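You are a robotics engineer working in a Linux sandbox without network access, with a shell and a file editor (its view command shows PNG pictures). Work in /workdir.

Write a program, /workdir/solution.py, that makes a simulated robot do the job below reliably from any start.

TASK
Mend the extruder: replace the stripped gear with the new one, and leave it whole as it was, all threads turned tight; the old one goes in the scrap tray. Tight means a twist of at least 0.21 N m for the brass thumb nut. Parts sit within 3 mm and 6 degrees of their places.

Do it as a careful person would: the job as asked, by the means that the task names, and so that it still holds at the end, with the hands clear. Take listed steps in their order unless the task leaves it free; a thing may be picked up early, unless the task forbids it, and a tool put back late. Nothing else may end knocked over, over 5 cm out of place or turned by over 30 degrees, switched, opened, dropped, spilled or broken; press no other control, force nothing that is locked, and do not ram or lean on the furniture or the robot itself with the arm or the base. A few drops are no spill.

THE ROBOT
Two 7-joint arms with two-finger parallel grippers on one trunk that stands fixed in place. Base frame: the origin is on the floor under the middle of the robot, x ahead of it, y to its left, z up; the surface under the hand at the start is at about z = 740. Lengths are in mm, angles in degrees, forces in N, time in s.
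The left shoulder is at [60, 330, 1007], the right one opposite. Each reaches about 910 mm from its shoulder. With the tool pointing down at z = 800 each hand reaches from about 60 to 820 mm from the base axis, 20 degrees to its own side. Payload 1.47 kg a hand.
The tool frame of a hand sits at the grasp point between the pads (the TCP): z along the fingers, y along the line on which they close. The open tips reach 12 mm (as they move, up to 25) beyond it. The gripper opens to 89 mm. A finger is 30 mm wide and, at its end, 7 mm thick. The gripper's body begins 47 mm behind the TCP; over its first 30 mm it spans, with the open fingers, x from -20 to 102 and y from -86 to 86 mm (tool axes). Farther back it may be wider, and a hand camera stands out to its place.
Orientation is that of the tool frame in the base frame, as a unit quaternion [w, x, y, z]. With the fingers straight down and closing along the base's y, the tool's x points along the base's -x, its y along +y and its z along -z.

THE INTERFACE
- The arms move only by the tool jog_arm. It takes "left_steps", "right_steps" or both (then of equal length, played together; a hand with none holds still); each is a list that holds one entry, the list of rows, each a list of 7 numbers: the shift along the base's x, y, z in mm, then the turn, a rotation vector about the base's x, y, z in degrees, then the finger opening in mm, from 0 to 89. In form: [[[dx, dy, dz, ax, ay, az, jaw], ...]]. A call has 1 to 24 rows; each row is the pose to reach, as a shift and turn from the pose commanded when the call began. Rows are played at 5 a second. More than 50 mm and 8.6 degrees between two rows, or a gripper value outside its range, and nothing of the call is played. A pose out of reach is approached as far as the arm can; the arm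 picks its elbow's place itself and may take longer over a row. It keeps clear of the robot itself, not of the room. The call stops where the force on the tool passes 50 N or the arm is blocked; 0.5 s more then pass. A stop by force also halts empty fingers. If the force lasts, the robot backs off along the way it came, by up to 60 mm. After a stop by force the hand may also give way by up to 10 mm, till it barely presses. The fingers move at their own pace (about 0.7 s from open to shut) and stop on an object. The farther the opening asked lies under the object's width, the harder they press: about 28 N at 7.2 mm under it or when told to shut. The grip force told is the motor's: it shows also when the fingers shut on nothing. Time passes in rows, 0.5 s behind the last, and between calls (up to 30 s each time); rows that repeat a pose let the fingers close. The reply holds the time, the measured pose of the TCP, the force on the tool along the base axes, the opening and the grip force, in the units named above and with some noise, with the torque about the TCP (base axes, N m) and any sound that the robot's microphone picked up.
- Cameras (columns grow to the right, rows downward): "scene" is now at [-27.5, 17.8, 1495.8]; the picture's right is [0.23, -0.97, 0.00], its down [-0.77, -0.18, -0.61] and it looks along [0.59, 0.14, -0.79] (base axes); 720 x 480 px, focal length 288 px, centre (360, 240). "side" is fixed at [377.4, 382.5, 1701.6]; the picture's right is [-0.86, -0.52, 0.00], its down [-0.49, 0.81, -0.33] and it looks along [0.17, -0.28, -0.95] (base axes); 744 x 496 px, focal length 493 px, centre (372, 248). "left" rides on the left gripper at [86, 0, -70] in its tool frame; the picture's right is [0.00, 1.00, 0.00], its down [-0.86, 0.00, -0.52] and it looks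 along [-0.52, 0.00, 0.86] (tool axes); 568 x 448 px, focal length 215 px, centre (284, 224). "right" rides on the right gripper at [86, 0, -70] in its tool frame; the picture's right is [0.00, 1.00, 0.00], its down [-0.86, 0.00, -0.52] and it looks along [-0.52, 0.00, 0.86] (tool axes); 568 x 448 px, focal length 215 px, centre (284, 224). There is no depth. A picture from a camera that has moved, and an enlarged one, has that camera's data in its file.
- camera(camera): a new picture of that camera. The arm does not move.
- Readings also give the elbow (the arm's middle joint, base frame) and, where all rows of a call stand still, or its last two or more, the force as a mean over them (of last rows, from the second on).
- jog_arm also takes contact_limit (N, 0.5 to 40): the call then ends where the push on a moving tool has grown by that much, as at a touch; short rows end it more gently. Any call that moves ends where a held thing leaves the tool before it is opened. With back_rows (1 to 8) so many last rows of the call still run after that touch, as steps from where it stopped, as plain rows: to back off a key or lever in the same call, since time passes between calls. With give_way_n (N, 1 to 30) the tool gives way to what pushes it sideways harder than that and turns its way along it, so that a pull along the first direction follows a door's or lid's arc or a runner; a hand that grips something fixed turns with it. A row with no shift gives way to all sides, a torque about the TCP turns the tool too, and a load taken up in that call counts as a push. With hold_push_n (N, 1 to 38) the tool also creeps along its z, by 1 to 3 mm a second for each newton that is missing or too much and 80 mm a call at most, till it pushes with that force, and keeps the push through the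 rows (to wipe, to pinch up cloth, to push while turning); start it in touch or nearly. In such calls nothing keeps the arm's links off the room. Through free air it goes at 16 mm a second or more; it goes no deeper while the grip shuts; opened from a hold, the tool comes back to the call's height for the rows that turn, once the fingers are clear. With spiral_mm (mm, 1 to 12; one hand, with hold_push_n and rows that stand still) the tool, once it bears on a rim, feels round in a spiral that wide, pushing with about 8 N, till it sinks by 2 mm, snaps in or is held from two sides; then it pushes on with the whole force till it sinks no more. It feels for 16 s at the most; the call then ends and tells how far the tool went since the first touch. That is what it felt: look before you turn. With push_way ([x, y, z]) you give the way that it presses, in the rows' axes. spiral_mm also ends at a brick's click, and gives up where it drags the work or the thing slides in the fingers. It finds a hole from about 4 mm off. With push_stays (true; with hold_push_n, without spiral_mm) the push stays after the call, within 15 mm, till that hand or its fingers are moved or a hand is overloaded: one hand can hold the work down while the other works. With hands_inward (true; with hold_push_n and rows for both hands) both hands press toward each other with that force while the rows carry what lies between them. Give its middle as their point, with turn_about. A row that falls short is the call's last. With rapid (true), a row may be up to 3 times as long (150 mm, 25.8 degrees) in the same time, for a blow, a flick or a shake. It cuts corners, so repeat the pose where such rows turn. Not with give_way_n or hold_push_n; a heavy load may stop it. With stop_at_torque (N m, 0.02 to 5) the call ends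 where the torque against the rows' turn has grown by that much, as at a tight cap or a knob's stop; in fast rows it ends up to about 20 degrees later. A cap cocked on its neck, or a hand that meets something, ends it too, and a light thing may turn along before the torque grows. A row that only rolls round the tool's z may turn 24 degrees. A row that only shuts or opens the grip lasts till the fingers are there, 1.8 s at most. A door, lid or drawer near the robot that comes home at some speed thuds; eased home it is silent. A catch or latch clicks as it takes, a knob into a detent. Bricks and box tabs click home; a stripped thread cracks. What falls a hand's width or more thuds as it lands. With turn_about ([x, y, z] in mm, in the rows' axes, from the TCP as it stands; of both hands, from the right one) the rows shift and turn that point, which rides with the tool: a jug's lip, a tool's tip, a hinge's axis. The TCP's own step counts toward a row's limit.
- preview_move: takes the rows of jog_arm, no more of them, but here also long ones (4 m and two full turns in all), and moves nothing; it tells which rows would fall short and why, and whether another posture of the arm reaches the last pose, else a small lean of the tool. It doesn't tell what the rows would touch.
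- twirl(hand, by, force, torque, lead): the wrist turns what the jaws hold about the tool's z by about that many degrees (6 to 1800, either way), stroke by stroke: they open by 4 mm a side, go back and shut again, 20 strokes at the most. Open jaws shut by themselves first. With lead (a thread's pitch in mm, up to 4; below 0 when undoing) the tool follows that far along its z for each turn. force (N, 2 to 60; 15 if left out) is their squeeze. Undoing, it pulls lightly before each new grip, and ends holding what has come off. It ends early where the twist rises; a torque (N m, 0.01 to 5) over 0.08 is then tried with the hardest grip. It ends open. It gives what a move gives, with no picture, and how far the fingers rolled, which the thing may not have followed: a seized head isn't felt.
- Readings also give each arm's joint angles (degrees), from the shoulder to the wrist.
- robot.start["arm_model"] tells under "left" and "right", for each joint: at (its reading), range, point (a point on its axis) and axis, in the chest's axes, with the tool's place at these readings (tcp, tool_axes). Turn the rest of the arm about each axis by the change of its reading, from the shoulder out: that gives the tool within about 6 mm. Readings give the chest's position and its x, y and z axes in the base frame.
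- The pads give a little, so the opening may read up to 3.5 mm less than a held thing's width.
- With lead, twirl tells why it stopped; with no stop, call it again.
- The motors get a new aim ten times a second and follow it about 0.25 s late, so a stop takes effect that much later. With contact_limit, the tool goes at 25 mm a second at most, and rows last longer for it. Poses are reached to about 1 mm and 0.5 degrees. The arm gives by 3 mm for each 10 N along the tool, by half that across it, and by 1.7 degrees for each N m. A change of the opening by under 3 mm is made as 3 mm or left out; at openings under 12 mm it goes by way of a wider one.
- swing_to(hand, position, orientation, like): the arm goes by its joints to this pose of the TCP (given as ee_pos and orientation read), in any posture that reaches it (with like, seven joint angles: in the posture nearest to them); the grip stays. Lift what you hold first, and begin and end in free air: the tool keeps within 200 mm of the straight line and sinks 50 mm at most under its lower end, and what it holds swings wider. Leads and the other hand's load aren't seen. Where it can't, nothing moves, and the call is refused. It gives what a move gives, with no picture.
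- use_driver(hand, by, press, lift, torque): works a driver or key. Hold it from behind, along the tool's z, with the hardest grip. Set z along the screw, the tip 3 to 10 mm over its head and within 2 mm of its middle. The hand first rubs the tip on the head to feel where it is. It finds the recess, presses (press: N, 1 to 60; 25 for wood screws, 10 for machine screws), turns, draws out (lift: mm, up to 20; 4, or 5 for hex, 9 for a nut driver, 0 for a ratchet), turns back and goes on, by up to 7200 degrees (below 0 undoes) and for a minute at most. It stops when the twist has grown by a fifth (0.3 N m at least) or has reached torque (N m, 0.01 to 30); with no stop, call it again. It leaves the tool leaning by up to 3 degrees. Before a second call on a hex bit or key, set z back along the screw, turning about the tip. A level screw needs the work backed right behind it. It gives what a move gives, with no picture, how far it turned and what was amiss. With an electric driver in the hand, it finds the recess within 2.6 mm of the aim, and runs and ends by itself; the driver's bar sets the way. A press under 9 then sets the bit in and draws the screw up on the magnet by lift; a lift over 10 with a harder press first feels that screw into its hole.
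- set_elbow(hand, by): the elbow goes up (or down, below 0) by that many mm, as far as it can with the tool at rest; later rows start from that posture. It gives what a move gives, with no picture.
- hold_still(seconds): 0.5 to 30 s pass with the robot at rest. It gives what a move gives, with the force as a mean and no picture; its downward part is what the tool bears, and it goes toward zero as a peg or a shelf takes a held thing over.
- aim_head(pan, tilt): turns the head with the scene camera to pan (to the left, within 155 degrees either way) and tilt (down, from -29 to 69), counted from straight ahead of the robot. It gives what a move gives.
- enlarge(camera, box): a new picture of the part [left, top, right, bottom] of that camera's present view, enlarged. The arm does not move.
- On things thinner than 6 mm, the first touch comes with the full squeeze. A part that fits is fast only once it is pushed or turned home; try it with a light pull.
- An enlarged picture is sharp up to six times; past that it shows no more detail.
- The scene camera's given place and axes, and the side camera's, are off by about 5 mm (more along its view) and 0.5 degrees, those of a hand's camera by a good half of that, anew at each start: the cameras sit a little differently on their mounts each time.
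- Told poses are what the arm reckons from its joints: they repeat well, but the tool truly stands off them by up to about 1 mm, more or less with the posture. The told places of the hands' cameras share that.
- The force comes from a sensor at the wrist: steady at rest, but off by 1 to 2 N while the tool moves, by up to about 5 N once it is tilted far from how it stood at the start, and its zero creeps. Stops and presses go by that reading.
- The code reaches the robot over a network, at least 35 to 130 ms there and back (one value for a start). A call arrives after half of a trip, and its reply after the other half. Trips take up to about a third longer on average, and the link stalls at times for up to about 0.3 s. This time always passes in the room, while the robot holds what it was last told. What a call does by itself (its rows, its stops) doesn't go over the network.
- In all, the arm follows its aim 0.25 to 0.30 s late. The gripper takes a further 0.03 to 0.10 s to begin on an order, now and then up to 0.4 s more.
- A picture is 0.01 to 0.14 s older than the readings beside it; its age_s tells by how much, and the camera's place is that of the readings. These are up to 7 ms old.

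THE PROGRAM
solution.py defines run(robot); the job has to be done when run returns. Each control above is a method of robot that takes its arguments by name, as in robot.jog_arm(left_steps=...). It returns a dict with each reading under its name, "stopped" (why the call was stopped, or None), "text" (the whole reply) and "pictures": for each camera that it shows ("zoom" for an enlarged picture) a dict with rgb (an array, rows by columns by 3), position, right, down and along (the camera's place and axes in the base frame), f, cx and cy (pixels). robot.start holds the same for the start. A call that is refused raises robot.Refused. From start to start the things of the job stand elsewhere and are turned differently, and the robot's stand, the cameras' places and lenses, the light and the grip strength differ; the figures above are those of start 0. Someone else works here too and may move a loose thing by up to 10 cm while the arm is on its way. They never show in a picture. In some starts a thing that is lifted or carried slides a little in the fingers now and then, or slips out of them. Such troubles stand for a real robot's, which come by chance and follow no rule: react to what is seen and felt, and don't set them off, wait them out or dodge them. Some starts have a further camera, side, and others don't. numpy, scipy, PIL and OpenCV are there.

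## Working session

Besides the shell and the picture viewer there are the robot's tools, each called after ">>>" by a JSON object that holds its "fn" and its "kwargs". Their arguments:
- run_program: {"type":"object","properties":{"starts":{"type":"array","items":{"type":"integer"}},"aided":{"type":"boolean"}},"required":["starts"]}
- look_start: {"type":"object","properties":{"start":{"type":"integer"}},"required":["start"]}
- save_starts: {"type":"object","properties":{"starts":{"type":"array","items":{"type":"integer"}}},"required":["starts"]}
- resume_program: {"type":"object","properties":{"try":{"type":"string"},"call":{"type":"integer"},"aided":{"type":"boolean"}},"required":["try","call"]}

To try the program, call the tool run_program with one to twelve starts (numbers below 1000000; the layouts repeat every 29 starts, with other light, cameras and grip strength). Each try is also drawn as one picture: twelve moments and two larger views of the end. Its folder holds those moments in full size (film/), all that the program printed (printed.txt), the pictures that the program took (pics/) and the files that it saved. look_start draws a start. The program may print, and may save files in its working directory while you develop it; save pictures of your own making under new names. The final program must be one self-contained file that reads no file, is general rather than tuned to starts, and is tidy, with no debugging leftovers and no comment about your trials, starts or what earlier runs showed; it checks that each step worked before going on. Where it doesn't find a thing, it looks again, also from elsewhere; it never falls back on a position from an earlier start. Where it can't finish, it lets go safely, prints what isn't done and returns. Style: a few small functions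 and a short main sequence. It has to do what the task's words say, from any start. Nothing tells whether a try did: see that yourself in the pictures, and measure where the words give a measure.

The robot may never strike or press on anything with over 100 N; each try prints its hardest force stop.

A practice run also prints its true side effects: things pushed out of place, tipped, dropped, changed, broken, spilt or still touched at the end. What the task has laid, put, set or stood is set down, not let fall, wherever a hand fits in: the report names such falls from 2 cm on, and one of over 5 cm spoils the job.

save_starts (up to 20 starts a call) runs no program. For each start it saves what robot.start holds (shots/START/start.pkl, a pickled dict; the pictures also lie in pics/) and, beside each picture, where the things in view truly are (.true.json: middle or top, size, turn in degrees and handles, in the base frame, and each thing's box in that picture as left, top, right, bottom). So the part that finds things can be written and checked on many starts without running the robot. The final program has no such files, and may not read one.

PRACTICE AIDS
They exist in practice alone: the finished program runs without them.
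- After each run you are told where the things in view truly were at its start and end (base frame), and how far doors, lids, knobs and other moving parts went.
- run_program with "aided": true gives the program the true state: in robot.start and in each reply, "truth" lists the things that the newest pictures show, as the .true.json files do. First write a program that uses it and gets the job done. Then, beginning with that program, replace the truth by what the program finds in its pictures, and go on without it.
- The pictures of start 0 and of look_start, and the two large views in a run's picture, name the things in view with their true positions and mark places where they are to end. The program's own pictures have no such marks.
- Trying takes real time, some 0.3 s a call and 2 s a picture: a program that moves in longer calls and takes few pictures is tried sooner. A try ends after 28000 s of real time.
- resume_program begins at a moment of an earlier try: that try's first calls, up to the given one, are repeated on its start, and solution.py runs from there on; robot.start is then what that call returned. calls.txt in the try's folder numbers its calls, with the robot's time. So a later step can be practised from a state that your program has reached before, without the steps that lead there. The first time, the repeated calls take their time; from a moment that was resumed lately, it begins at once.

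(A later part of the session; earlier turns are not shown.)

```bash
cd /workdir; cat dev/p2*; cat dev/p3*
```

```text
def likeness(image, tint):
    """How near each pixel comes to a tint: log red / green, log blue / green and log brightness.

    The green mat serves as the reference for the light and the camera's colour cast.
    """
    light = np.log(image + 10)
    own = np.dstack([light[..., 0] - light[..., 1], light[..., 2] - light[..., 1], light.mean(axis=2)])
    green = own[(own[..., 0] < -0.12) & (own[..., 1] < -0.03)]
    cast = np.median(green, axis=0) - MAT if len(green) else 0
    return np.exp(-(((own - cast - tint) / (0.25, 0.25, 0.7)) ** 2).sum(axis=2))


# ---------------------------------------------------------------- the parts

MAT, WHITE, GREY = (-0.26, -0.16, 4.55), (-0.02, -0.02, 5.25), (-0.03, 0.05, 4.8)
BRASS, BROWN, ORANGE, RED = (0.24, -0.86, 4.5), (0.3, -0.55, 4.1), (0.95, -0.7, 4.5), (1.33, -0.07, 4.3)

KNURL = [(13.0, 1.16), (14.0, 0.62)]
PINION = [(9.48, 1.34), (11.3, 1.55), (12.4, 1.15), (13.86, 0.45)]
WHEEL = [(21.44, 1.39), (23.2, 1.54), (24.4, 1.18), (25.85, 0.45)]
STUD_Y, IDLER_Y, DRIVE_Y, TOP = 73.2, 5.7, -30.7, 123.0

NUT = np.vstack([teeth(24, KNURL, 15), ring(3.3, 15)])
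NUT_BELOW = np.vstack([teeth(24, KNURL, 5), ring(7, 0, 0, 48), ring(3.3, 0)])
BRIDGE = np.vstack([box(15.05, 86.2, 8), ring(4.5, 8, IDLER_Y), ring(4.5, 8, DRIVE_Y),
                    ring(3.5, 8, STUD_Y, 16), ring(3.5, 8, -STUD_Y, 16)])
BUSHING = np.vstack([ring(7.5, 8), ring(4.92, 8)])
BUSHING_BELOW = np.vstack([ring(7.5, 0), ring(4.92, 0)])
DRIVE = np.vstack([teeth(24, WHEEL, 10), ring(11, 22, 0, 64), ring(4.3, 22)])
DRIVE_BELOW = np.vstack([teeth(24, WHEEL, 0), ring(4.3, 0, 0, 64)])
DOUBLE = np.vstack([teeth(12, PINION, 26), ring(4.3, 26), teeth(24, WHEEL, 10, 0.5)])
DOUBLE_BELOW = np.vstack([teeth(24, WHEEL, 0, 0.5), ring(4.3, 0, 0, 64)])
TRAY = np.vstack([box(55, 45, 22), box(52, 42, 22)])
EXTRUDER = np.vstack([box(15, 58, 108)[np.abs(box(15, 58, 108)[:, 4]) > 0.5],
                      ring(13.6, TOP, STUD_Y), ring(13.6, TOP, -STUD_Y),
                      ring(4.5, 108, IDLER_Y, 12), ring(4.5, 108, DRIVE_Y, 12)])
MOTOR_PINION = np.vstack([ring(13, z, 42, 12) for z in (66, 77)])
EXTRUDER_BODY = np.vstack([box(50, 100, 15), box(30, 90, 40), box(30, 90, 64), box(10, 70, 64), MOTOR_PINION,
                           *(ring(7, z, y, 8) for z in (80, 100, 119) for y in (STUD_Y, -STUD_Y)),
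                           *(ring(4, z, y, 8) for z in (85, 106) for y in (IDLER_Y, DRIVE_Y))])[:, :3]

LYING = np.array([9, 9, 0.01, 0.01, 0.01, 9])
UPRIGHT = np.array([9, 9, 9, 0.01, 0.01, 9])
LOOSE = np.full(6, 9.0)
LEANS = [frame(yaw=heading) @ frame(lean=(0, tilt, 0)) for tilt in range(0, 181, 15)
         for heading in np.linspace(0, 360, max(1, round(24 * np.sin(np.radians(tilt)))), endpoint=False)]
FINGER = 25                 # how far the fingertips reach beyond the grasp point
TIPPING = 60                # the pitch of a hand that is to tip a tumbled part over
TIGHT, AMPLE = 0.21, 0.28   # N m: the twist that a thumb nut needs, and the twist that is aimed for


@dataclass(eq=False)
class Part:
    """A loose part: how it looks, how it is gripped and where it is."""

    name: str
    tint: tuple
    outline: np.ndarray             # its edges as seen from above
    underside: np.ndarray = None    # and from below, if it can tumble
    sure: float = 0.5               # the score of its outline from which on it counts as seen
    period: float = 15              # the least turn that leaves it looking the same
    neck: float = 0.0               # its width where it is gripped when upright
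    tips: float = 1.5               # how far over its underside the fingertips then end
    sides: range = range(0, 360, 15)  # and the hand's yaws at which that can be done
    waist: float = 5.0              # the height of the middle of its widest rim
    place: tuple = None             # where it belongs in the extruder's frame
    pin: float = 0.0                # how far the pin that it sits on stands out over that place
    halfway: float = 90             # the tilt at which it can rest between upside down and upright
    berth: float = 0.0              # the room that a hand needs at it; it grows while gripping fails
    pose: np.ndarray = None         # where it was last seen
    seat: np.ndarray = None         # where the arm that works on it saw it in the extruder
    arm: "Arm" = None               # the arm that works on it

    @property
    def radius(self):
        return np.hypot(*self.outline[:, :2].T).max()

    @property
    def breadth(self):
        """Half its extent the narrow way."""
        return np.abs(self.outline[:, :2]).max(axis=0).min()

    @property
    def height(self):
        return self.outline[:, 2].max()

    @property
    def width(self):
        return 2 * self.radius if tumbled(self.pose) else self.neck

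    def middle(self, pose):
        return frame(apply(pose, (0, 0, self.height / 2)))

    def points(self, pose):
        below = self.outline * [1, 1, 0, 1, 1, 1] if self.underside is None else self.underside
        return apply(pose, np.vstack([self.outline, below])[::3, :3])

    def alike(self, pose):
        return [pose @ frame(yaw=yaw) for yaw in np.arange(0, 360, self.period)]

    def grips(self, pose, pitch):
        """The hand's poses that grip it, pitched by that much about the line on which the fingers close."""
        angle = np.radians(pitch)
        hand = frame((15 * (1 - np.sin(angle)) * np.cos(angle), 0, 0), 0, (0, pitch, 0)) @ frame((-15, 0, FINGER))
        if not tumbled(pose):
            return [pose @ frame((0, 0, self.tips), yaw) @ hand for yaw in self.sides]
        x, y, z = apply(pose, (0, 0, self.waist))
        z = max(z - 12.5, self.points(pose)[:, 2].min() + 1.5)
        heading = np.degrees(np.arctan2(pose[1, 2], pose[0, 2]))
        yaws = range(0, 360, 15) if tilt_of(pose) > 170 else [0] if pitch == TIPPING else [0, 180]
        return [frame((x, y, z), heading + yaw) @ hand for yaw in yaws]

    def touches(self, pose):
        """The hand's poses with the shut fingertips on top of it: squarely, with their end, or with their corner."""
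        top, rim = (*self.middle(pose)[:2, 3], self.points(pose)[:, 2].max()), self.breadth / 2
        tips = [frame((x, 0, FINGER)) for x in (0, -13, 13)]
        tips += [frame((np.sign(pitch) * rim, 0, 0), 0, (0, pitch, 0)) @ frame((-np.sign(pitch) * 15, 0, FINGER))
                 for pitch in (-12, -24, 24, 40)]
        return [frame(top, yaw) @ tip for tip in tips for yaw in range(0, 360, 15)]

    def tipped(self, pose, hand):
        """The hand's pose that has tipped it from upside down to halfway, or from there to where it falls upright."""
        tilt, pivot = tilt_of(pose), apply(pose, (0, 0, self.waist))
        turn = tilt - self.halfway if tilt > self.halfway + 15 else min(tilt, 90)
        return frame(pivot, 0, -turn * hand[:3, 1]) @ frame(-pivot) @ hand

    def sights(self, views, pose):
        """Each view that does not show it edge-on, with the outline of the side that it shows."""
        facings = [-view.ray(pose[:3, 3]) @ pose[:3, 2] for view in views]
        sights = [(view, self.outline if facing > 0 else self.underside)
                  for view, facing in zip(views, facings) if abs(facing) > 0.33]
        return [sight for sight in sights if sight[1] is not None]

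    def scores(self, views, pose):
        return sorted([0, 0] + [match(*sight, pose)[0] for sight in self.sights(views, pose)])

    def locate(self, view, guess, reach, slack):
        """Its pose in a picture, near an upright guess; None if it is not there."""
        pose = match(view, self.outline, guess, reach, min(15, self.period / 2))[1]
        pose = refine([(view, self.outline)], pose, slack)
        return pose if match(view, self.outline, pose)[0] > self.sure else None

    def recognise(self, views, middle, floor):
        """Its pose near a place and over a floor, as the last view shows and another confirms it; or None."""
        view, leans = views[-1], LEANS[:1] if self.underside is None else LEANS
        guesses = [middle @ lean @ frame((0, 0, -self.height / 2)) for lean in leans]
        found = [(*match(*sight, guess, 8 + self.radius - self.breadth / 2, self.period / 2), sight)
                 for guess in guesses for sight in self.sights([view], guess)]
        rated = [(self.sure + 0.15, None)]
        for _, pose, sight in sorted(found, key=lambda item: -item[0])[:6]:
            pose = refine([sight], pose, UPRIGHT if self.underside is None else LOOSE)
            ray = view.ray(apply(pose, sight[1][:, :3]).mean(axis=0))
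            poses = [frame(ray * depth) @ pose for depth in np.arange(-24, 24, 0.8)]
            pose = max(poses, key=lambda pose: sum(self.scores(views[:-1], pose)))
            pose = refine(self.sights(views, pose), pose, LOOSE)
            if self.points(pose)[:, 2].min() > floor - 4:
                rated.append((self.scores(views, pose)[-2], pose))
        return max(rated, key=lambda item: item[0])[1]

    def blobs(self, views, plane, half, cell):
        """How much each place of a plane looks like it by its colour."""
        like = np.mean([likeness(view.flat(plane, half, cell), self.tint) for view in views], axis=0)
        inner, outer = 0.6 * self.breadth / cell, 2 * self.radius / cell
        return cv2.GaussianBlur(like, (0, 0), inner) - 2 * cv2.GaussianBlur(like, (0, 0), outer)


# ---------------------------------------------------------------- arms

FLIP = (-1, 1, -1)


class Arm:
    """One arm with its gripper and its camera."""

    def __init__(self, robot, name):
        self.robot, self.name, self.side = robot, name, 1 if name == "left" else -1
        self.shoulder = np.array(robot.start["chest position"]) + [60, 330 * self.side, 0]
        self.read(robot.start)
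        self.jaw = min(self.gap, 89.0)
        self.camera = View(robot.start["pictures"][name])
        self.camera_place = np.linalg.inv(self.pose) @ self.camera.told

    def read(self, reply, planned=None):
        """Take over a reply's readings; aim is the best guess of the pose that the next rows start from."""
        self.reply, self.pose = reply, frame(reply[self.name + "_ee_pos"])
        self.pose[:3, :3] = Rotation.from_quat(np.roll(reply[self.name + "_orientation"], -1)).as_matrix() * FLIP
        self.force, self.torque = np.array(reply[self.name + "_ft_force"]), np.array(reply[self.name + "_torque"])
        self.gap, self.squeeze = reply[self.name + "_finger_gap"], reply[self.name + "_finger_force"]
        self.aim = self.pose if planned is None else stepped(planned, 0.3 * step_between(planned, self.pose))

    def jog(self, poses, **options):
        """Play poses as rows; tell whether the hand got to the last one."""
        rows = [[*step_between(self.aim, pose).tolist(), float(self.jaw)] for pose in poses]
        reply = self.robot.jog_arm(**{self.name + "_steps": [rows]}, **options)
        arrived = not reply["stopped"] and "out of reach" not in reply["text"]
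        self.read(reply, poses[-1] if arrived and "hold_push_n" not in options else None)
        return arrived

    def coordinates(self, pose, near=135):
        """Place, yaw and lean of a pose, with the yaw counted as the wrist's roll is when near that angle."""
        yaw = self.side * near + wrap(yaw_of(pose) - self.side * near)
        return np.r_[pose[:3, 3], yaw, step_between(frame(yaw=yaw), pose)[3:]]

    def roll(self, pose):
        return self.side * self.coordinates(pose)[3]

    def path(self, stops, step=40.0):
        """The poses that lead straight from stop to stop, turning the way that the wrist can."""
        points = [self.coordinates(self.aim, self.reply[self.name + "_joint angles"][6] + 135)]
        for stop in stops:
            way = self.coordinates(stop) - points[-1]
            way[3] = wrap(way[3]) if abs(wrap(way[3])) < 10 else way[3]
            count = int(max(np.linalg.norm(way[:3]) / step, (abs(way[3]) + np.linalg.norm(way[4:])) / 8.3) + 0.999)
            points += [points[-1] + way * (i + 1) / count for i in range(count)]
        return [frame(point[:3], point[3], point[4:]) for point in points[1:] + points[-1:]]

    def move(self, *stops, step=40.0, **options):
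        """Tell whether the hand got by all these poses to the last one."""
        path = self.path(stops, step)
        return all(self.jog(path[i:i + 24], **options) for i in range(0, len(path), 24))

    def go(self, *stops, step=40.0):
        """Move through free air."""
        if not self.move(*stops, step=step):
            raise Trouble(f"the {self.name} arm was stopped ({self.reply['stopped'] or 'out of reach'})")

    def lower(self, by, step, force):
        """Go down till the hand feels that force; tell whether it went all the way."""
        return self.move(raised(self.aim, -by), step=step, contact_limit=force)

    def grip(self, jaw):
        self.jaw = jaw
        self.jog([self.aim] * 2)

    def holds(self, part):
        return abs(self.gap - part.width) < 3 and self.squeeze > 5

    def twirl(self, **options):
        self.read(self.robot.twirl(hand=self.name, **options))
        self.jaw = self.gap

    def twist(self):
        """Grip hard, roll on slowly and open again; give the greatest twist (N m) that was felt."""
        zero, jaw, felt = self.torque[2], self.jaw, [0.0]
        self.grip(0.0)
        while len(felt) < 18 and felt[-1] <= AMPLE:
            self.jog([self.aim @ frame(yaw=-1.8)] * 2)
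            felt.append(self.torque[2] - zero)
        self.grip(jaw)
        return max(felt)

    def rest(self):
        """Go aside, and there take up the posture with the elbow outwards."""
        pose = frame((330, 480 * self.side, 1060), 90 * self.side)
        self.move(pose)
        orientation = np.roll(Rotation.from_matrix(pose[:3, :3] * FLIP).as_quat(), 1)
        with suppress(self.robot.Refused):
            self.read(self.robot.swing_to(hand=self.name, position=pose[:3, 3].tolist(),
                                          orientation=orientation.tolist(), like=[-108, 78, 135, 123, -51, 118, -60]))

    def leeway(self, pose):
        """How far the wrist is inside the bounds of its reach at this pose of the hand."""
        wrist = (apply(pose, (0, 0, 247)) - self.shoulder) @ pose[:3, :3]
        span = np.hypot(np.hypot(*wrist[:2]) - 76, wrist[2])
        return min(span - 200, 641 - span)

    def within_reach(self, pose):
        """The pose, drawn in towards the shoulder as far as is needed."""
        inward = np.r_[self.shoulder[:2] - pose[:2, 3], 0] / 100
        poses = (frame(inward * i) @ pose for i in range(100))
        return frame(inward * 3) @ next((one for one in poses if self.leeway(one) > 0), pose)

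    def look(self, pose, half):
        """An enlarged picture of what lies round a pose."""
        self.camera.told = self.pose @ self.camera_place
        return self.camera.enlarged(self.robot, self.name, pose, half)
```

```bash
cd /workdir; cat dev/p4*; cat /tmp/cov.py /tmp/c1.py
```

```text
# ---------------------------------------------------------------- the work place

CELL, HALF = 5.0, 80        # the map of the table: a cell's size, and the cells from its middle to its border


class Bench:
    """The arms and all that is known of the things on the table."""

    def __init__(self, robot):
        self.robot, self.arms = robot, [Arm(robot, "left"), Arm(robot, "right")]
        self.arm, self.held, self.grasp = self.arms[0], None, None
        self.site = self.scene = self.room = self.paper = None
        self.nuts = [Part(name, BRASS, NUT, NUT_BELOW, 0.4, neck=28, tips=4.5, waist=10, place=(0, y, 108), pin=11)
                     for name, y in (("first thumb nut", STUD_Y), ("second thumb nut", -STUD_Y))]
        self.bridge = Part("bridge", GREY, BRIDGE, period=360, neck=30, sides=(90, 270), place=(0, 0, 100), pin=19)
        self.bushing = Part("bushing", BRASS, BUSHING, BUSHING_BELOW, 0.45, neck=15, waist=4,
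                            place=(0, IDLER_Y, 91), pin=15)
        self.drive = Part("drive gear", ORANGE, DRIVE, DRIVE_BELOW, 0.3, neck=22, tips=13,
                          place=(0, DRIVE_Y, 77), pin=29)
        self.old, self.new = [Part(name, tint, DOUBLE, DOUBLE_BELOW, 0.28, period=30, neck=27, tips=13,
                                   sides=range(15, 360, 30), place=(0, IDLER_Y, 65), pin=41, halfway=127)
                              for name, tint in (("stripped gear", BROWN), ("new gear", WHITE))]
        self.tray = Part("scrap tray", RED, TRAY, sure=0.4, period=180)
        self.parts = [*self.nuts, self.bridge, self.bushing, self.drive, self.old, self.new, self.tray]

    def use(self, arm):
        """Work with this arm from now on, with the other one out of the way."""
        if arm is not self.arm:
            self.arm.rest()
        self.arm = arm
        return arm

    def by_nearness(self, pose):
        return sorted(self.arms, key=lambda arm: np.linalg.norm(arm.shoulder - pose[:3, 3]))

    def others(self, part):
        return [other for other in self.parts if other is not part and other.pose is not None]

    def on_extruder(self, pose):
        return pose[2, 3] > self.site[2, 3] + 45

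    def on_pin(self, part, pose):
        return self.on_extruder(pose) and not tumbled(pose) and apart(pose, self.site @ frame(part.place)) < 5

    def over(self, hand, part):
        """The pose above this one at which the fingers and a part in them pass over everything."""
        lowest = FINGER + part.tips + 10 * np.sin(np.radians(tilt_of(hand)))
        return raised(hand, max(0, self.site[2, 3] + TOP + 5 + lowest - hand[2, 3]))

    def obstacles(self, part):
        return np.vstack([apply(self.site, EXTRUDER_BODY), self.paper,
                          *(other.points(other.pose) for other in self.others(part))])

    def best(self, arm, part, pose, hands, roll=90):
        """The cost and the best of the hand's poses for a part at a pose; the cost is infinite if none will do.

        It rises as the hand has less room. Among equals, the hand that is nearest to that roll is taken.
        """
        obstacles, rated = self.obstacles(part), [(np.inf, np.inf, None)]
        for hand in hands:
            tipping = tilt_of(hand) > TIPPING - 5
            poses = [hand, part.tipped(pose, hand)] if tipping else [hand]
            in_range = 30 < arm.roll(hand) < 190 if tipping else -10 < arm.roll(hand) < 275
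            leeway = min(arm.leeway(one) for one in [*poses, self.over(hand, part)])
            if in_range and leeway > 0:
                if self.on_pin(part, pose):
                    cost = abs(wrap(yaw_of(hand) - yaw_of(self.site) - 90, 180))
                else:
                    room = min(leeway, *(clearance(one, part.width + 12, obstacles) for one in poses))
                    awkward = max(0, abs(arm.roll(hand) - 110) - 50) * tipping
                    cost = 5 * max(0, 15 - room) + awkward if room > part.berth else np.inf
                rated.append((cost + 0.15 * abs(arm.roll(hand) - roll), cost, hand))
        return min(rated, key=lambda item: item[0])[1:]

    def best_grip(self, part, pose, way):
        return self.best(way[0], part, pose, part.grips(pose, way[1]))

    def best_way(self, part, pose, favourite):
        """The arm and the pitch of its hand that suit a part at a pose, if any; the favourite if it will do."""
        pitches = [0] if self.on_pin(part, pose) else [0, 8, 16, 24, 32]
        if favourite[1] == TIPPING and not self.on_extruder(pose):
            pitches = [TIPPING, *pitches]
        costs = {way: self.best_grip(part, pose, way)[0] + 60 * (way != favourite) + 25 * pitches.index(way[1])
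                 for way in product(self.arms, pitches)}
        return min(costs, key=costs.get) if min(costs.values()) < np.inf else None

    def mat_places(self, room):
        """A grid of places with that much bare mat round them."""
        cells = np.argwhere(self.room[::3, ::3] > room) * 3 - HALF
        return apply(self.site, np.c_[cells * CELL, np.zeros(len(cells))])

    def space_round(self, points, obstacles):
        """How much bare mat there is round these points."""
        cells = np.rint(apply(np.linalg.inv(self.site), points)[:, :2] / CELL + HALF).clip(0, 2 * HALF).astype(int)
        return min(self.room[tuple(cells.T)].min(), cdist(points[:, :2], obstacles[:, :2]).min())

    def free_spot(self, *ways):
        """A pose on the mat for the held part, where it can be gripped again in these ways.

        The way there should be short, above all over the extruder, with little turn and away from the table's edge.
        """
        part, now = self.held, self.arm.pose @ self.grasp
        laid = frame(-now[:3, 3]) @ now if tumbled(now) else frame(yaw=yaw_of(now))
        laid, obstacles = raised(laid, -part.points(laid)[:, 2].min()), self.obstacles(part)
        places = self.mat_places(25)
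        lines = apply(np.linalg.inv(self.site), np.linspace(now[:3, 3], places, 40))
        share = np.all(np.abs(lines[..., :2]) < (60, 110), axis=2).mean(axis=0)
        effort = np.linalg.norm(places - now[:3, 3], axis=1) * (1 + 4 * share)
        effort += 0.3 * (self.site[0, 3] - places[:, 0]).clip(0)
        turns = np.arange(-180, 180, 30)
        order = np.argsort((effort[:, None] + np.abs(turns)).ravel())
        for margin, cost in ((30, 10), (15, 45)):
            for index in order:
                spot = frame(places[index // len(turns)], turns[index % len(turns)]) @ laid
                if (self.space_round(part.points(spot)[::2], obstacles) > margin
                        and self.best(self.arm, part, spot, [spot @ np.linalg.inv(self.grasp)])[0] < cost
                        and all(self.best_grip(part, spot, way)[0] < cost for way in ways)):
                    return spot
        raise Trouble(f"there is no room to set the {part.name} down")


def clearance(hand, jaw, points, load=((0, 0, 0),)):
    """How near the points come to a load, the fingers, their links, the gripper with its camera and the wrist."""
    local = apply(np.linalg.inv(hand), points)
    boxes = [(-15, 15, jaw / 2 + 8, -FINGER, 5), (-18, 18, jaw / 2 + 42, 5, 47),
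             (-102, 25, jaw / 2 + 42, 47, 77), (-102, 50, 55, 77, 250)]
    corners = [((back, -side, low), (front, side, high)) for back, front, side, low, high in boxes]
    corners.append((np.min(load, axis=0), np.max(load, axis=0)))
    return np.linalg.norm([local - np.clip(local, *pair) for pair in corners], axis=2).min(initial=100)


def skim(bench, line):
    """The hand's poses along a line, each sunk as low as the held part and the hand may safely go."""
    part = bench.held
    obstacles, load, heights = bench.obstacles(part), part.points(bench.grasp), []
    for hand in line:
        hand = bench.over(hand, part)
        while (apply(hand, load)[:, 2].min() > bench.site[2, 3] + 35
               and clearance(raised(hand, -4), bench.arm.gap, obstacles, load) > 7):
            hand = raised(hand, -4)
        heights.append(hand[2, 3])
    return [raised(hand, z - hand[2, 3]) for hand, z in zip(line, maximum_filter(heights, 7))]


def travel(bench, part, goal):
    """Take the hand to a pose, over everything and clear of the leaflet; with a part in it, slowly and low."""
    arm = bench.arm
    start, end = bench.over(arm.aim, part), bench.over(goal, part)
    routes = [(start, frame((-back, 0, 0)) @ start, frame((-back, 0, 0)) @ end, end) for back in (0, 80, 160)]
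    route = max(routes, key=lambda stops: min(5, *(clearance(one, arm.jaw, bench.paper) for one in arm.path(stops))))
    if bench.held:
        route = skim(bench, arm.path(route, 6))
    arm.go(*route, goal, step=14 if bench.held else 40)


# ---------------------------------------------------------------- finding things

def find_extruder(bench):
    """Find the extruder roughly, with the head's camera."""
    for arm in bench.arms:
        arm.rest()
    for pan in (0, 30, -30):
        bench.robot.aim_head(pan=pan, tilt=50)
        ahead = frame(yaw=pan) @ frame((600, 0, 740))
        bench.scene = View(bench.robot.camera(camera="scene")["pictures"]["scene"])
        score, bench.site = match(bench.scene.enlarged(bench.robot, "scene", ahead, 330), EXTRUDER, ahead, 250, 180)
        if score > 0.68:
            return
    raise Trouble("the extruder is not to be seen")


def calibrate(bench, arm):
    """Sight both nuts from several sides; that gives the error of the camera's mount and the extruder's pose."""
    marks, spot = [], apply(bench.site, (0, 0, TOP + 55)) + (0, 40 * arm.side, 0)
    bench.use(arm)
    for yaw, pitch in ((30, 0), (90, 25), (90, -25), (180, 0), (250, 0)):
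        arm.go(arm.within_reach(frame(spot, yaw * arm.side) @ frame(lean=(0, pitch, 0))))
        for nut in bench.nuts:
            guess, top = bench.site @ frame(nut.place), (0, 0, nut.height)
            view = arm.look(guess @ frame(top), 40)
            pose = nut.locate(view, guess, 25, UPRIGHT)
            if pose is not None:
                marks.append((view, np.add(nut.place, top), view.project(apply(pose, top))))
    if len(marks) < 5:
        raise Trouble(f"the {arm.name} hand's camera does not show the nuts")

    def misfit(x):
        gaps = []
        for view, place, pixel in marks:
            view.mount, point = nudge(x[:6]), apply(bench.site @ frame(x[6:9], x[9]), place)
            gaps += list((view.project(point) - pixel) * view.pixel_size(point))
        return np.r_[np.array(gaps) / 0.4, x[:3] / 3, x[3:6] / 0.4, x[8] / 0.6]

    x = least_squares(misfit, np.zeros(10), loss="soft_l1", f_scale=2).x
    arm.camera.mount, bench.site = nudge(x[:6]), bench.site @ frame(x[6:9], x[9])


def map_table(bench):
    """Map how much bare mat there is round each place, and where the leaflet stands; it leans back."""
    bench.arm.rest()
    plan = bench.scene.enlarged(bench.robot, "scene", bench.site, 420).flat(bench.site, HALF, CELL)
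    mat, white = likeness(plan, MAT), likeness(plan, WHITE)
    bench.room = distance_transform_edt(np.pad(mat > np.maximum(white, 0.5), 1))[1:-1, 1:-1] * CELL
    paper = np.pad(white > np.maximum(mat, 0.4), ((0, 1), (0, 0)), constant_values=True)
    paper = binary_opening(binary_fill_holes(paper), np.ones((13, 13)))
    rim = (np.argwhere(paper & ~binary_erosion(paper)) - HALF)[::2] * CELL
    foot = apply(bench.site, np.c_[rim, np.zeros(len(rim))])
    bench.paper = np.vstack([foot + (0.4 * z, 0, z) for z in range(5, 290, 35)])


def view_from(bench, part, hand, pose, half):
    """A list of the picture of a pose from a pose of the hand; it is empty if the hand cannot be there."""
    hand = bench.arm.within_reach(hand)
    if clearance(hand, 89, bench.paper) < 15:
        return []
    with suppress(Trouble):
        travel(bench, part, hand)
    return [bench.arm.look(pose, half)]


def spots(bench, part, middle):
    """The places on the table round a pose, and on the extruder, that look most like a part by their colour."""
    arm, cell, half = bench.arm, 3.0, 140
    hands = [frame(apply(middle, (x, y * arm.side, 300)), yaw * arm.side) @ frame(lean=(0, 20, 0))
             for x, y, yaw in ((0, 140, 90), (-140, 0, 45), (0, -100, 90))]
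    views = [view for hand in hands for view in view_from(bench, part, hand, middle, 600)]
    if not views:
        return []
    known = [apply(bench.site, MOTOR_PINION[:, :3]),
             *(other.points(other.pose) for other in bench.others(part) if other.tint in (BRASS, BROWN))]
    for view in views:
        for points in known:
            cv2.fillConvexPoly(view.rgb, cv2.convexHull(view.project(points).round().astype(np.int32)), (0, 0, 0))
    levels = np.arange(part.height / 2, TOP + 15, 12)
    blobs = np.dstack([part.blobs(views, raised(middle, z), half, cell) - z / 4000 for z in levels])
    x, y = np.mgrid[-half:half + 1, -half:half + 1] * cell
    on_site = np.abs(apply(np.linalg.inv(bench.site) @ middle, np.dstack([x, y, 0 * x]))[..., :2])
    blobs[..., 0] *= np.any(on_site > (50, 100), axis=2) & (x + middle[0, 3] > bench.mat_places(5)[:, 0].min() - 15)
    blobs[..., 1:] *= np.all(on_site < (55, 105), axis=2)[..., None] * np.where(levels[1:] < 60, 0.5, 1)
    peaks = np.argwhere((blobs == maximum_filter(blobs, (9, 9, 5))) & (blobs > 0.02))
    found = [middle @ frame(((i - half) * cell, (j - half) * cell, levels[k]))
             for i, j, k in sorted(peaks, key=lambda peak: -blobs[tuple(peak)])]
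    return [spot for spot in found
            if cdist(np.linspace(bench.site[:3, 3], spot[:3, 3]), bench.paper).min(initial=100) > 22][:3]


def examine(bench, part, spot, looks):
    """Look at a place from up to so many sides, till the part is recognised there; give its pose or None."""
    arm, views = bench.use(bench.by_nearness(spot)[0]), []
    floor = bench.site[2, 3] + 64 * np.all(np.abs(apply(np.linalg.inv(bench.site), spot[:3, 3])[:2]) < (25, 85))
    twins = [other.middle(other.pose) for other in bench.others(part) if abs(other.radius - part.radius) < 2]
    for heading in (45, 90, 0, -45, 135, 180, 225, 270)[:looks]:
        camera = frame(spot[:3, 3], heading * arm.side) @ frame((-220, 0, 160))
        hand = frame(camera[:3, 3], max(0, heading) * arm.side) @ frame((86, 0, 0))
        for view in view_from(bench, part, hand, spot, 1.5 * part.radius + 20):
            views.append(view)
            pose = part.recognise(views, spot, floor) if len(views) > 1 else None
            if pose is not None and all(apart(part.middle(pose), twin) > 10 for twin in twins):
                return pose
    return None


def sightings(bench, part):
    """Examine the place where a part was last, and then likely spots round it and farther out to either side."""
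    last = bench.site if part.pose is None else part.middle(part.pose)
    if part.pose is not None:
        yield examine(bench, part, last, 3)
    for shift in (0, 300, -300, 100, -100):
        middle = frame((last[0, 3], last[1, 3] + shift, bench.site[2, 3]))
        bench.use(bench.by_nearness(middle)[0])
        for spot in spots(bench, part, middle):
            yield examine(bench, part, spot, 8)


def find(bench, part):
    """Search for a part, and note how it lies."""
    for arm in bench.arms:
        arm.jaw = 89.0
    pose = next((pose for pose in sightings(bench, part) if pose is not None), None)
    if pose is None:
        raise Trouble(f"the {part.name} is not to be seen")
    if part is bench.bushing and tilt_of(pose) > 90:
        pose = pose @ frame((0, 0, part.height), 0, (180, 0, 0))
    part.pose = frame(pose[:3, 3], yaw_of(pose)) if np.radians(tilt_of(pose)) * part.radius < 2 else pose


def see(bench, part, slack=LYING):
    """Look at an upright part where it should be, and note where it is."""
    view = bench.arm.look(raised(part.pose, part.height), part.radius + 14)
    pose = part.locate(view, part.pose, 10, slack)
    if pose is None:
        raise Trouble(f"the {part.name} is not where it was")
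    part.pose = pose


def survey(bench):
    find_extruder(bench)
    for arm in bench.arms:
        calibrate(bench, arm)
    map_table(bench)
    for part in (*bench.nuts, bench.bridge, bench.bushing, bench.drive, bench.old):
        part.pose = bench.site @ frame(part.place)
        part.arm = bench.by_nearness(part.pose)[0]
    find(bench, bench.new)
    find(bench, bench.tray)
import sys, pickle, os, numpy as np
os.chdir('/tmp'); sys.path.insert(0, '/workdir')
src = open('/workdir/dev/final.py').read() + open('/workdir/dev/hooks.py').read()
import types; M = types.ModuleType('m'); sys.modules['m'] = M; exec(src, M.__dict__); globals().update({k: v for k, v in M.__dict__.items() if not k.startswith('__')})
def load(run, call):
    d = pickle.load(open(f'/workdir/runs/{run}/state_{call}.pkl', 'rb'))
    st = pickle.load(open('/workdir/shots/0/start.pkl', 'rb'))
    class R:
        start = st
        def hold_still(s, **k): return st
    return unpack(R(), d)
exec(open('/tmp/cov.py').read())
import glob, time
f = sorted(int(p.split('_')[-1][:-4]) for p in glob.glob('/workdir/runs/033_start58/state_*.pkl'))
for call, idx in ((f[-1], 1), (f[-4], 3), (f[-5], 4), (f[-6], 6)):
    b = load('033_start58', call); part = b.parts[idx]; print(part.name)
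    r = part.radius
    for loc in ((0,101+r,0),(25,101+r,0),(0,-101-r,0),(0,-108-r,0),(51+r,0,0),(-51-r,0,0),(51+r,73,0),(-51-r,73,0),(-58-r,40,0)) + (((31+r,73,15),(-31-r,-40,15),(-31-r,-73,15)) if r < 15 else ()):
        out=[]
        for lean in ((0,0,0),(180,0,0),(90,0,0),(0,90,0))[:4 if r < 15 else 2]:
            pose = b.site @ frame(loc, 0, lean); pose = raised(pose, b.site[2,3]+loc[2]-part.points(pose)[:,2].min())
            pose = frame(np.r_[apply(b.site,loc)[:2]-part.middle(pose)[:2,3],0]) @ pose
            w = b.best_way(part, pose, (b.arms[0], TIPPING if tumbled(pose) else 0))
            arm = b.by_nearness(pose)[0]; ob = b.obstacles(part)
            hands = [h for h in part.touches(pose) if -10 < arm.roll(h) < 275 and arm.leeway(h) > 10]
            h = max(hands, key=lambda h: min(8, clearance(h, 0, ob)))
            out.append(('   --   ' if w is None else f'{w[1]:3d}:{15-b.best_grip(part,pose,w)[0]/5:4.1f}') + f' r{tilt_of(h):2.0f}:{clearance(h,0,ob):4.1f}')
        print(f'{str(tuple(int(x) for x in loc)):16s}', ' | '.join(out))
```

```bash
cd /workdir; cat dev/p1*; cat dev/hooks.py; ls runs | tail -30
```

```text
"""Mend the extruder: take it apart, scrap the stripped gear, fit the new one and build it up again.

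Lengths are in mm and angles in degrees. A pose is a 4 x 4 matrix in the base frame. A part's own frame
has its origin in the middle of its underside and z along its bore. The extruder's frame lies on the table
under the middle of the bridge, with y towards the motor. A hand's frame is the tool frame turned over, so
that z points up from the fingers and the camera sits on its -x side.
"""
from contextlib import suppress
from dataclasses import dataclass
from itertools import product

import cv2
import numpy as np
from scipy.ndimage import binary_erosion, binary_fill_holes, binary_opening, distance_transform_edt, maximum_filter
from scipy.optimize import least_squares
from scipy.spatial.distance import cdist
from scipy.spatial.transform import Rotation


class Trouble(Exception):
    """A step did not work out."""


# ---------------------------------------------------------------- poses

def frame(place=(0, 0, 0), yaw=0.0, lean=(0, 0, 0)):
    """The pose at a place, turned about z by yaw and then leaned by a rotation vector."""
    pose = np.eye(4)
    turn = Rotation.from_rotvec(lean, degrees=True) * Rotation.from_euler("z", yaw, degrees=True)
    pose[:3, :3], pose[:3, 3] = turn.as_matrix(), place
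    return pose


def nudge(six):
    """The pose for a shift and a rotation vector."""
    return frame(six[:3], 0, six[3:])


def raised(pose, by):
    return frame((0, 0, by)) @ pose


def apply(pose, points):
    return np.asarray(points, float) @ pose[:3, :3].T + pose[:3, 3]


def yaw_of(pose):
    return np.degrees(np.arctan2(pose[1, 0] - pose[0, 1], pose[0, 0] + pose[1, 1]))


def tilt_of(pose):
    return np.degrees(np.arccos(np.clip(pose[2, 2], -1, 1)))


def tumbled(pose):
    return tilt_of(pose) > 15


def step_between(start, end):
    """The shift and the rotation vector, in the base's axes, that lead from one pose to another."""
    turn = Rotation.from_matrix(end[:3, :3] @ start[:3, :3].T).as_rotvec(degrees=True)
    return np.r_[end[:3, 3] - start[:3, 3], turn]


def stepped(pose, six):
    return frame(pose[:3, 3] + six[:3], 0, six[3:]) @ frame(-pose[:3, 3]) @ pose


def wrap(angle, period=360.0):
    return (angle + period / 2) % period - period / 2


def apart(a, b):
    """The distance between two poses, seen from above."""
    return np.linalg.norm(a[:2, 3] - b[:2, 3])


# ---------------------------------------------------------------- outlines: rows of an edge point and its direction

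def polygon(corners, z, step=3.0):
    rows = []
    for a, b in zip(corners, np.roll(corners, -1, axis=0)):
        length = np.linalg.norm(b - a)
        count = max(1, round(length / step))
        rows += [[*(a + (b - a) * (i + 0.5) / count), z, *((b - a) / length), 0] for i in range(count)]
    return np.array(rows)


def ring(radius, z, y=0.0, count=32):
    a = np.arange(count) * 2 * np.pi / count
    return np.c_[radius * np.cos(a), y + radius * np.sin(a), 0 * a + z, -np.sin(a), np.cos(a), 0 * a]


def box(half_x, half_y, z):
    return polygon(np.array([[1, 1], [-1, 1], [-1, -1], [1, -1]]) * [half_x, half_y], z)


def teeth(count, flank, z, phase=0.0):
    """A toothed rim; flank lists distance from the axis and half width, from a tooth's root to its tip."""
    tooth = np.array([complex(r, -w) for r, w in flank] + [complex(r, w) for r, w in flank[::-1]])
    corners = np.outer(np.exp(2j * np.pi * (np.arange(count) + phase) / count), tooth).ravel()
    return polygon(np.c_[corners.real, corners.imag], z)


# ---------------------------------------------------------------- pictures

class View:
    """A picture, its camera's told pose and the error of the camera's mount."""

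    def __init__(self, picture, mount=np.eye(4)):
        self.rgb = cv2.GaussianBlur(np.asarray(picture["rgb"], np.float32), (0, 0), 0.8)
        self.size = np.array(self.rgb.shape[1::-1])
        self.f, self.centre = picture["f"], np.array([picture["cx"], picture["cy"]]) - 0.5
        self.told, self.mount = np.eye(4), mount
        self.told[:3] = np.array([picture[key] for key in ("right", "down", "along", "position")]).T

    def project(self, points):
        seen = apply(np.linalg.inv(self.told @ self.mount), points)
        return seen[..., :2] / np.maximum(seen[..., 2:], 1.0) * self.f + self.centre

    def ray(self, point):
        way = point - self.told[:3, 3]
        return way / np.linalg.norm(way)

    def pixel_size(self, points):
        return np.linalg.norm(points - self.told[:3, 3], axis=-1) / self.f

    def sample(self, pixels):
        return cv2.remap(self.rgb, pixels.astype(np.float32), None, cv2.INTER_LINEAR)

    def flat(self, plane, half, cell):
        """The picture as it lies on a plane; rows run along the plane's x and columns along its y."""
        steps = np.arange(-half, half + 1) * cell
        x, y = np.meshgrid(steps, steps, indexing="ij")
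        return self.sample(self.project(apply(plane, np.dstack([x, y, 0 * x]))))

    def enlarged(self, robot, camera, pose, half):
        """A new, enlarged picture of the level circle of that radius round a pose."""
        pixels = np.clip(self.project(pose[:3, 3] + ring(half, 0)[:, :3]), 0, self.size)
        span = self.size * np.clip((np.ptp(pixels, axis=0) / self.size).max(), 1 / 6, 1)
        corner = np.clip((pixels.min(axis=0) + pixels.max(axis=0) - span) / 2, 0, self.size - span)
        reply = robot.enlarge(camera=camera, box=[int(value) for value in (*corner, *(corner + span))])
        return View(reply["pictures"]["zoom"], self.mount)


def edge_field(image):
    """Edge directions as complex numbers of twice the angle, near 1 in size on any clear edge."""
    image = cv2.GaussianBlur(np.log(image + 12), (0, 0), 1.0)
    slope = (cv2.Sobel(image, -1, 0, 1) + 1j * cv2.Sobel(image, -1, 1, 0)) / 8
    doubled = (slope ** 2).sum(axis=2)
    return (doubled / (np.abs(doubled) + 0.03 ** 2)).astype(np.complex64)


def match(view, outline, guess, reach=0, swing=0):
    """Slide and turn an outline in its plane round a guess; give the best score (0 to 1) and its pose."""
    cell = max(view.pixel_size(guess[:3, 3]), np.clip(reach / 40, 0.3, 1.0))
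    spots, normals = (outline[:, 0] + 1j * outline[:, 1]) / cell, -(outline[:, 3] - 1j * outline[:, 4]) ** 2
    span, margin = int(reach / cell), int(np.abs(spots).max()) + 2
    edges = {z: edge_field(view.flat(guess @ frame((0, 0, z)), span + margin, cell)) for z in set(outline[:, 2])}
    x, y = np.mgrid[-span:span + 1, -span:span + 1] * cell
    best = -1.0, guess
    for yaw in np.arange(-swing, swing + 0.01, np.degrees(1.5 / margin)):
        turn, total = np.exp(1j * np.radians(yaw)), 0
        for spot, normal, z in zip(np.rint(spots * turn + margin * (1 + 1j)), normals / turn ** 2, outline[:, 2]):
            i, j = int(spot.real), int(spot.imag)
            total = total + (edges[z][i:i + len(x), j:j + len(x)] * np.complex64(normal)).real
        scores = total / len(outline)
        if scores.max() > best[0]:
            best = scores.max(), guess @ frame((x.flat[scores.argmax()], y.flat[scores.argmax()], 0), yaw)
    return best


def nearest_edges(view, outline, pose, reach):
    """For each outline point: the picture's edge nearest to it, and its normal in mm per pixel (0: none)."""
    points = apply(pose, outline[:, :3])
    pixels, scale = view.project(points), view.pixel_size(points)[:, None]
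    along = view.project(apply(pose, outline[:, :3] + 0.1 * outline[:, 3:])) - pixels
    along /= np.linalg.norm(along, axis=1, keepdims=True)
    across, width = along[:, ::-1] * [1, -1], max(1.5, reach / np.median(scale))
    steps = np.arange(-np.ceil(width) - 1, np.ceil(width) + 1.1, 0.5)
    lines = pixels[:, None] + steps[:, None] * across[:, None]
    colours = sum(view.sample(lines + k * along[:, None]) for k in (-1, 0, 1)) / 3
    slope, steps = np.linalg.norm(colours[:, 2:] - colours[:, :-2], axis=2), steps[2:-2]
    before, here, after = slope[:, :-2], slope[:, 1:-1], slope[:, 2:]
    peaks = here * (here >= before) * (here >= after) / (np.linalg.norm(colours[:, 2:-2], axis=2) + 20)
    best = np.arange(len(pixels)), np.argmax(peaks * np.exp(-(steps / width) ** 2), axis=1)
    offset = steps[best[1]] + 0.25 * (before - after)[best] / np.minimum((before - 2 * here + after)[best], -1e-6)
    inside = np.all((pixels > width + 3) & (pixels < view.size - width - 3), axis=1)
    return pixels + offset[:, None] * across, across * scale * (inside & (peaks[best] > 0.015))[:, None]


def refine(sights, pose, slack):
    """Fit pairs of a view and an outline to the pictures' edges; slack is how far the pose may be off."""
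    six = np.zeros(6)
    for reach in (1.2, 0.7, 0.4, 0.4):
        found = [(view, outline[:, :3], *nearest_edges(view, outline, pose @ nudge(six), reach))
                 for view, outline in sights]

        def misfit(x):
            gaps = np.hstack([[], *(((view.project(apply(pose @ nudge(x), points)) - edges) * normals).sum(axis=1)
                                    for view, points, edges, normals in found)])
            return np.r_[gaps / np.sqrt(1 + np.abs(gaps) / (0.15 * reach)), 0.1 * x / slack]

        six = least_squares(misfit, six, method="lm", x_scale=1.0).x
    return pose @ nudge(six)


# ======== dev hooks
import sys, traceback, pickle, base64, zlib
np.set_printoptions(precision=1, suppress=True, linewidth=250)
LOG = open('log.txt', 'w'); STATE = {'n': 0, 'truth': [], 't': 0, 'done': 0}; SAVED = None; EXPERIMENT = None
def log(*a): print(f"[{STATE['n']:3d} {STATE['t']:6.1f}]", *a, file=LOG, flush=True)
def p6(p): return f"{p[:3,3]} yaw {yaw_of(p):.1f} tilt {tilt_of(p):.1f}"
def truths(key): return [t for t in STATE['truth'] if 'centre' in t and (key.split()[-1] if 'nut' in key or 'tray' in key else key) in t['name']]
class Spy:
    def __init__(s, r): s.r = r; s.start = r.start; s.Refused = r.Refused
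    def __getattr__(s, name):
        def call(**k):
            try: rep = getattr(s.r, name)(**k)
            except s.r.Refused as e: log('REFUSED', name, e); raise
            STATE['n'] += 1; STATE['t'] = rep.get('clock', STATE['t'])
            if 'truth' in rep and name in ('camera', 'enlarge'): STATE['truth'] = rep['truth']
            h = k.get('hand') or next((x for x in ('left', 'right') if x + '_steps' in k), None)
            if h:
                o = {a: b for a, b in k.items() if not a.endswith('steps') and a not in ('hand', 'position', 'orientation', 'like')}
                extra = [t for t in rep['text'].split('\n') if t and not t.startswith(('left_', 'right_', 'chest', 'head', 'clock', 'left joints', 'right joints'))]
                log('  ', name, h, o, np.array(rep[h + '_ee_pos']), 'F', np.array(rep[h + '_ft_force']), 'T', rep[h + '_torque'], 'gap', rep[h + '_finger_gap'], rep[h + '_finger_force'], 'q', [round(x) for x in rep[h + '_joint angles']], [e.replace("the force on the tool changed by as much as was asked; the commanded pose now lies on the row's line, as far along as the tool got",'CONTACT')[:260] for e in extra])
            return rep
        return call
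def pack(bench):
    A = lambda a: None if a is None else bench.arms.index(a)
    return dict(n=STATE['n'], done=STATE['done'], arm=A(bench.arm), held=None if bench.held is None else bench.parts.index(bench.held), grasp=bench.grasp, site=bench.site, room=bench.room.astype(np.float16), paper=bench.paper.astype(np.float16),
        parts=[(p.pose, p.seat, A(p.arm)) for p in bench.parts], arms=[(a.camera.mount, a.camera_place, a.jaw, {k: v for k, v in a.camera.__dict__.items() if k != 'rgb'}) for a in bench.arms])
def unpack(robot, d):
    robot.start = dict(robot.start); robot.start.update({k: v for k, v in robot.hold_still(seconds=0.5).items() if k != 'pictures'})
    fake = dict(rgb=np.zeros((448, 568, 3)), f=215, cx=284, cy=224, right=[1,0,0], down=[0,1,0], along=[0,0,1], position=[0,0,0]); robot.start['pictures'] = {'left': fake, 'right': fake}
    bench = _Bench(robot); A = lambda i: None if i is None else bench.arms[i]
    bench.arm, bench.held, bench.grasp, bench.site, bench.room, bench.paper = A(d['arm']), None if d['held'] is None else bench.parts[d['held']], d['grasp'], d['site'], d['room'].astype(float), d['paper'].astype(float)
    for p, (pose, seat, a) in zip(bench.parts, d['parts']): p.pose, p.seat, p.arm = pose, seat, A(a)
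    for a, (m, cp, jaw, cam) in zip(bench.arms, d['arms']): a.camera.__dict__.update(cam); a.camera.mount, a.camera_place, a.jaw = m, cp, jaw
    STATE['n'] = d['n'] + 1
    return bench
def _wrap(name):
    f = globals()[name]
    def g(bench, *a, **k):
        if name == 'attempt' and SAVED and STATE['done'] < SAVED['done']: STATE['done'] += 1; return
        if name == 'attempt' and SAVED and SAVED.pop('trouble', 0):
            try: recover(bench, a[1])
            except Trouble: pass
        log(name, *[x.name for x in a if hasattr(x, 'name')], *[f'{x[0].name}/{x[1]}' for x in a if isinstance(x, tuple) and isinstance(x[0], Arm)])
        if name in ('rake', 'tip'): print('  ' + name, end='')
        if name in ('attempt', 'recover'): pickle.dump(dict(pack(bench), trouble=name == 'recover'), open(f"state_{STATE['n']}.pkl", 'wb'))
        try: r = f(bench, *a, **k)
        except Trouble as e:
            if not getattr(e, "told", 0): log("TROUBLE", name, e); print(STATE["n"], name, end=" "); e.told = STATE['bad'] = 1
            raise
        finally:
            if name == 'find':
                T = [(t['centre'], t['tilt']) for t in truths(a[0].name)]; log('  TRUE', T)
                if STATE.get('bad') and a[0].pose is not None and a[0] is not bench.tray: print('  at', apply(np.linalg.inv(bench.site), a[0].middle(a[0].pose)[:3, 3]).round(), round(tilt_of(a[0].pose)), *(['OFF', T] if T and min(np.linalg.norm(a[0].middle(a[0].pose)[:3, 3] - t[0]) for t in T) > 4 else []))
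        if name == 'attempt': STATE['done'] += 1
        if name == 'spots': log('  spots', [p[:3, 3].round().tolist() for p in r])
        if name == 'calibrate': log('  mount', np.round(step_between(np.eye(4), a[0].camera.mount), 2).tolist(), 'site', p6(bench.site))
        if name == 'check_grasp': log('  grasp', bench.held.name, np.round(step_between(np.eye(4), frame(yaw=-yaw_of(bench.grasp)) @ frame(-bench.grasp[:3,3]) @ bench.grasp), 1)[3:5], p6(bench.grasp))
        if name == 'map_table': log('  paper', len(bench.paper))
        return r
    g.__name__ = name; globals()[name] = g
for _n in 'rake spots tip attempt calibrate map_table find approach check_grasp park set_down fetch slide_on unscrew take_off scrap put_on screw_on recover tighten turn_up'.split():
    if _n in globals(): _wrap(_n)
_locate = Part.locate
_rec = Part.recognise
def _recog(self, views, middle, *a):
    pose = _rec(self, views, middle, *a)
    log('  recognise', self.name, len(views), 'at', middle[:3, 3], None if pose is None else (p6(pose), 'mid', self.middle(pose)[:3, 3], np.round(self.scores(views, pose)[2:], 2).tolist()))
    return pose
Part.recognise = _recog
def _loc(self, view, guess, reach, slack):
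    pose = _locate(self, view, guess, reach, slack)
    sc = match(view, self.outline, pose)[0] if pose is not None else match(view, self.outline, guess, reach, min(15, self.period / 2))[0]
    T = truths(self.name)
    ref = guess if pose is None else pose
    t = min(T, key=lambda t: np.linalg.norm(np.array(t['centre']) - ref[:3, 3])) if T else None
    log('  see', self.name, f'{sc:.2f}', 'NONE at ' + p6(guess) if pose is None else p6(pose) + f' moved {(pose - guess)[:3,3]}', f"| true {t['centre'][:2]} {t['foot_top_z'][0]} yaw {t['yaw']} tilt {t['tilt']}" if t else '')
    return pose
Part.locate = _loc
_run, _Bench = run, Bench
def run(robot):
    global Bench, survey
    try:
        if SAVED: Bench, survey = (lambda robot: unpack(robot, SAVED)), (lambda bench: None)
        if EXPERIMENT: EXPERIMENT(Bench(Spy(robot)))
        else: _run(Spy(robot))
        print('steps done', STATE['done'])
    except Exception as e:
        log(traceback.format_exc()); print('ENDED', repr(e) if isinstance(e, Trouble) else traceback.format_exc()[-400:])
_twist = Arm.twist
def _tw(self):
    n = STATE['n']; r = _twist(self); log('  twist', round(r, 2), 'in', STATE['n'] - n); print(f' tw {r:.2f}/{STATE["n"] - n - 2}', end=''); return r
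Arm.twist = _tw
035_start61
036_start61
037_start108
037_start109
037_start113
037_start114
037_start115
037_start121
037_start127
037_start133
037_start134
037_start139
037_start140
037_start141
038_start127
039_start115
040_start127
040_start2001
040_start2002
040_start2003
040_start2004
040_start2005
040_start2006
040_start2007
040_start2008
040_start2009
040_start2010
040_start53
041_start2001
042_start58
```

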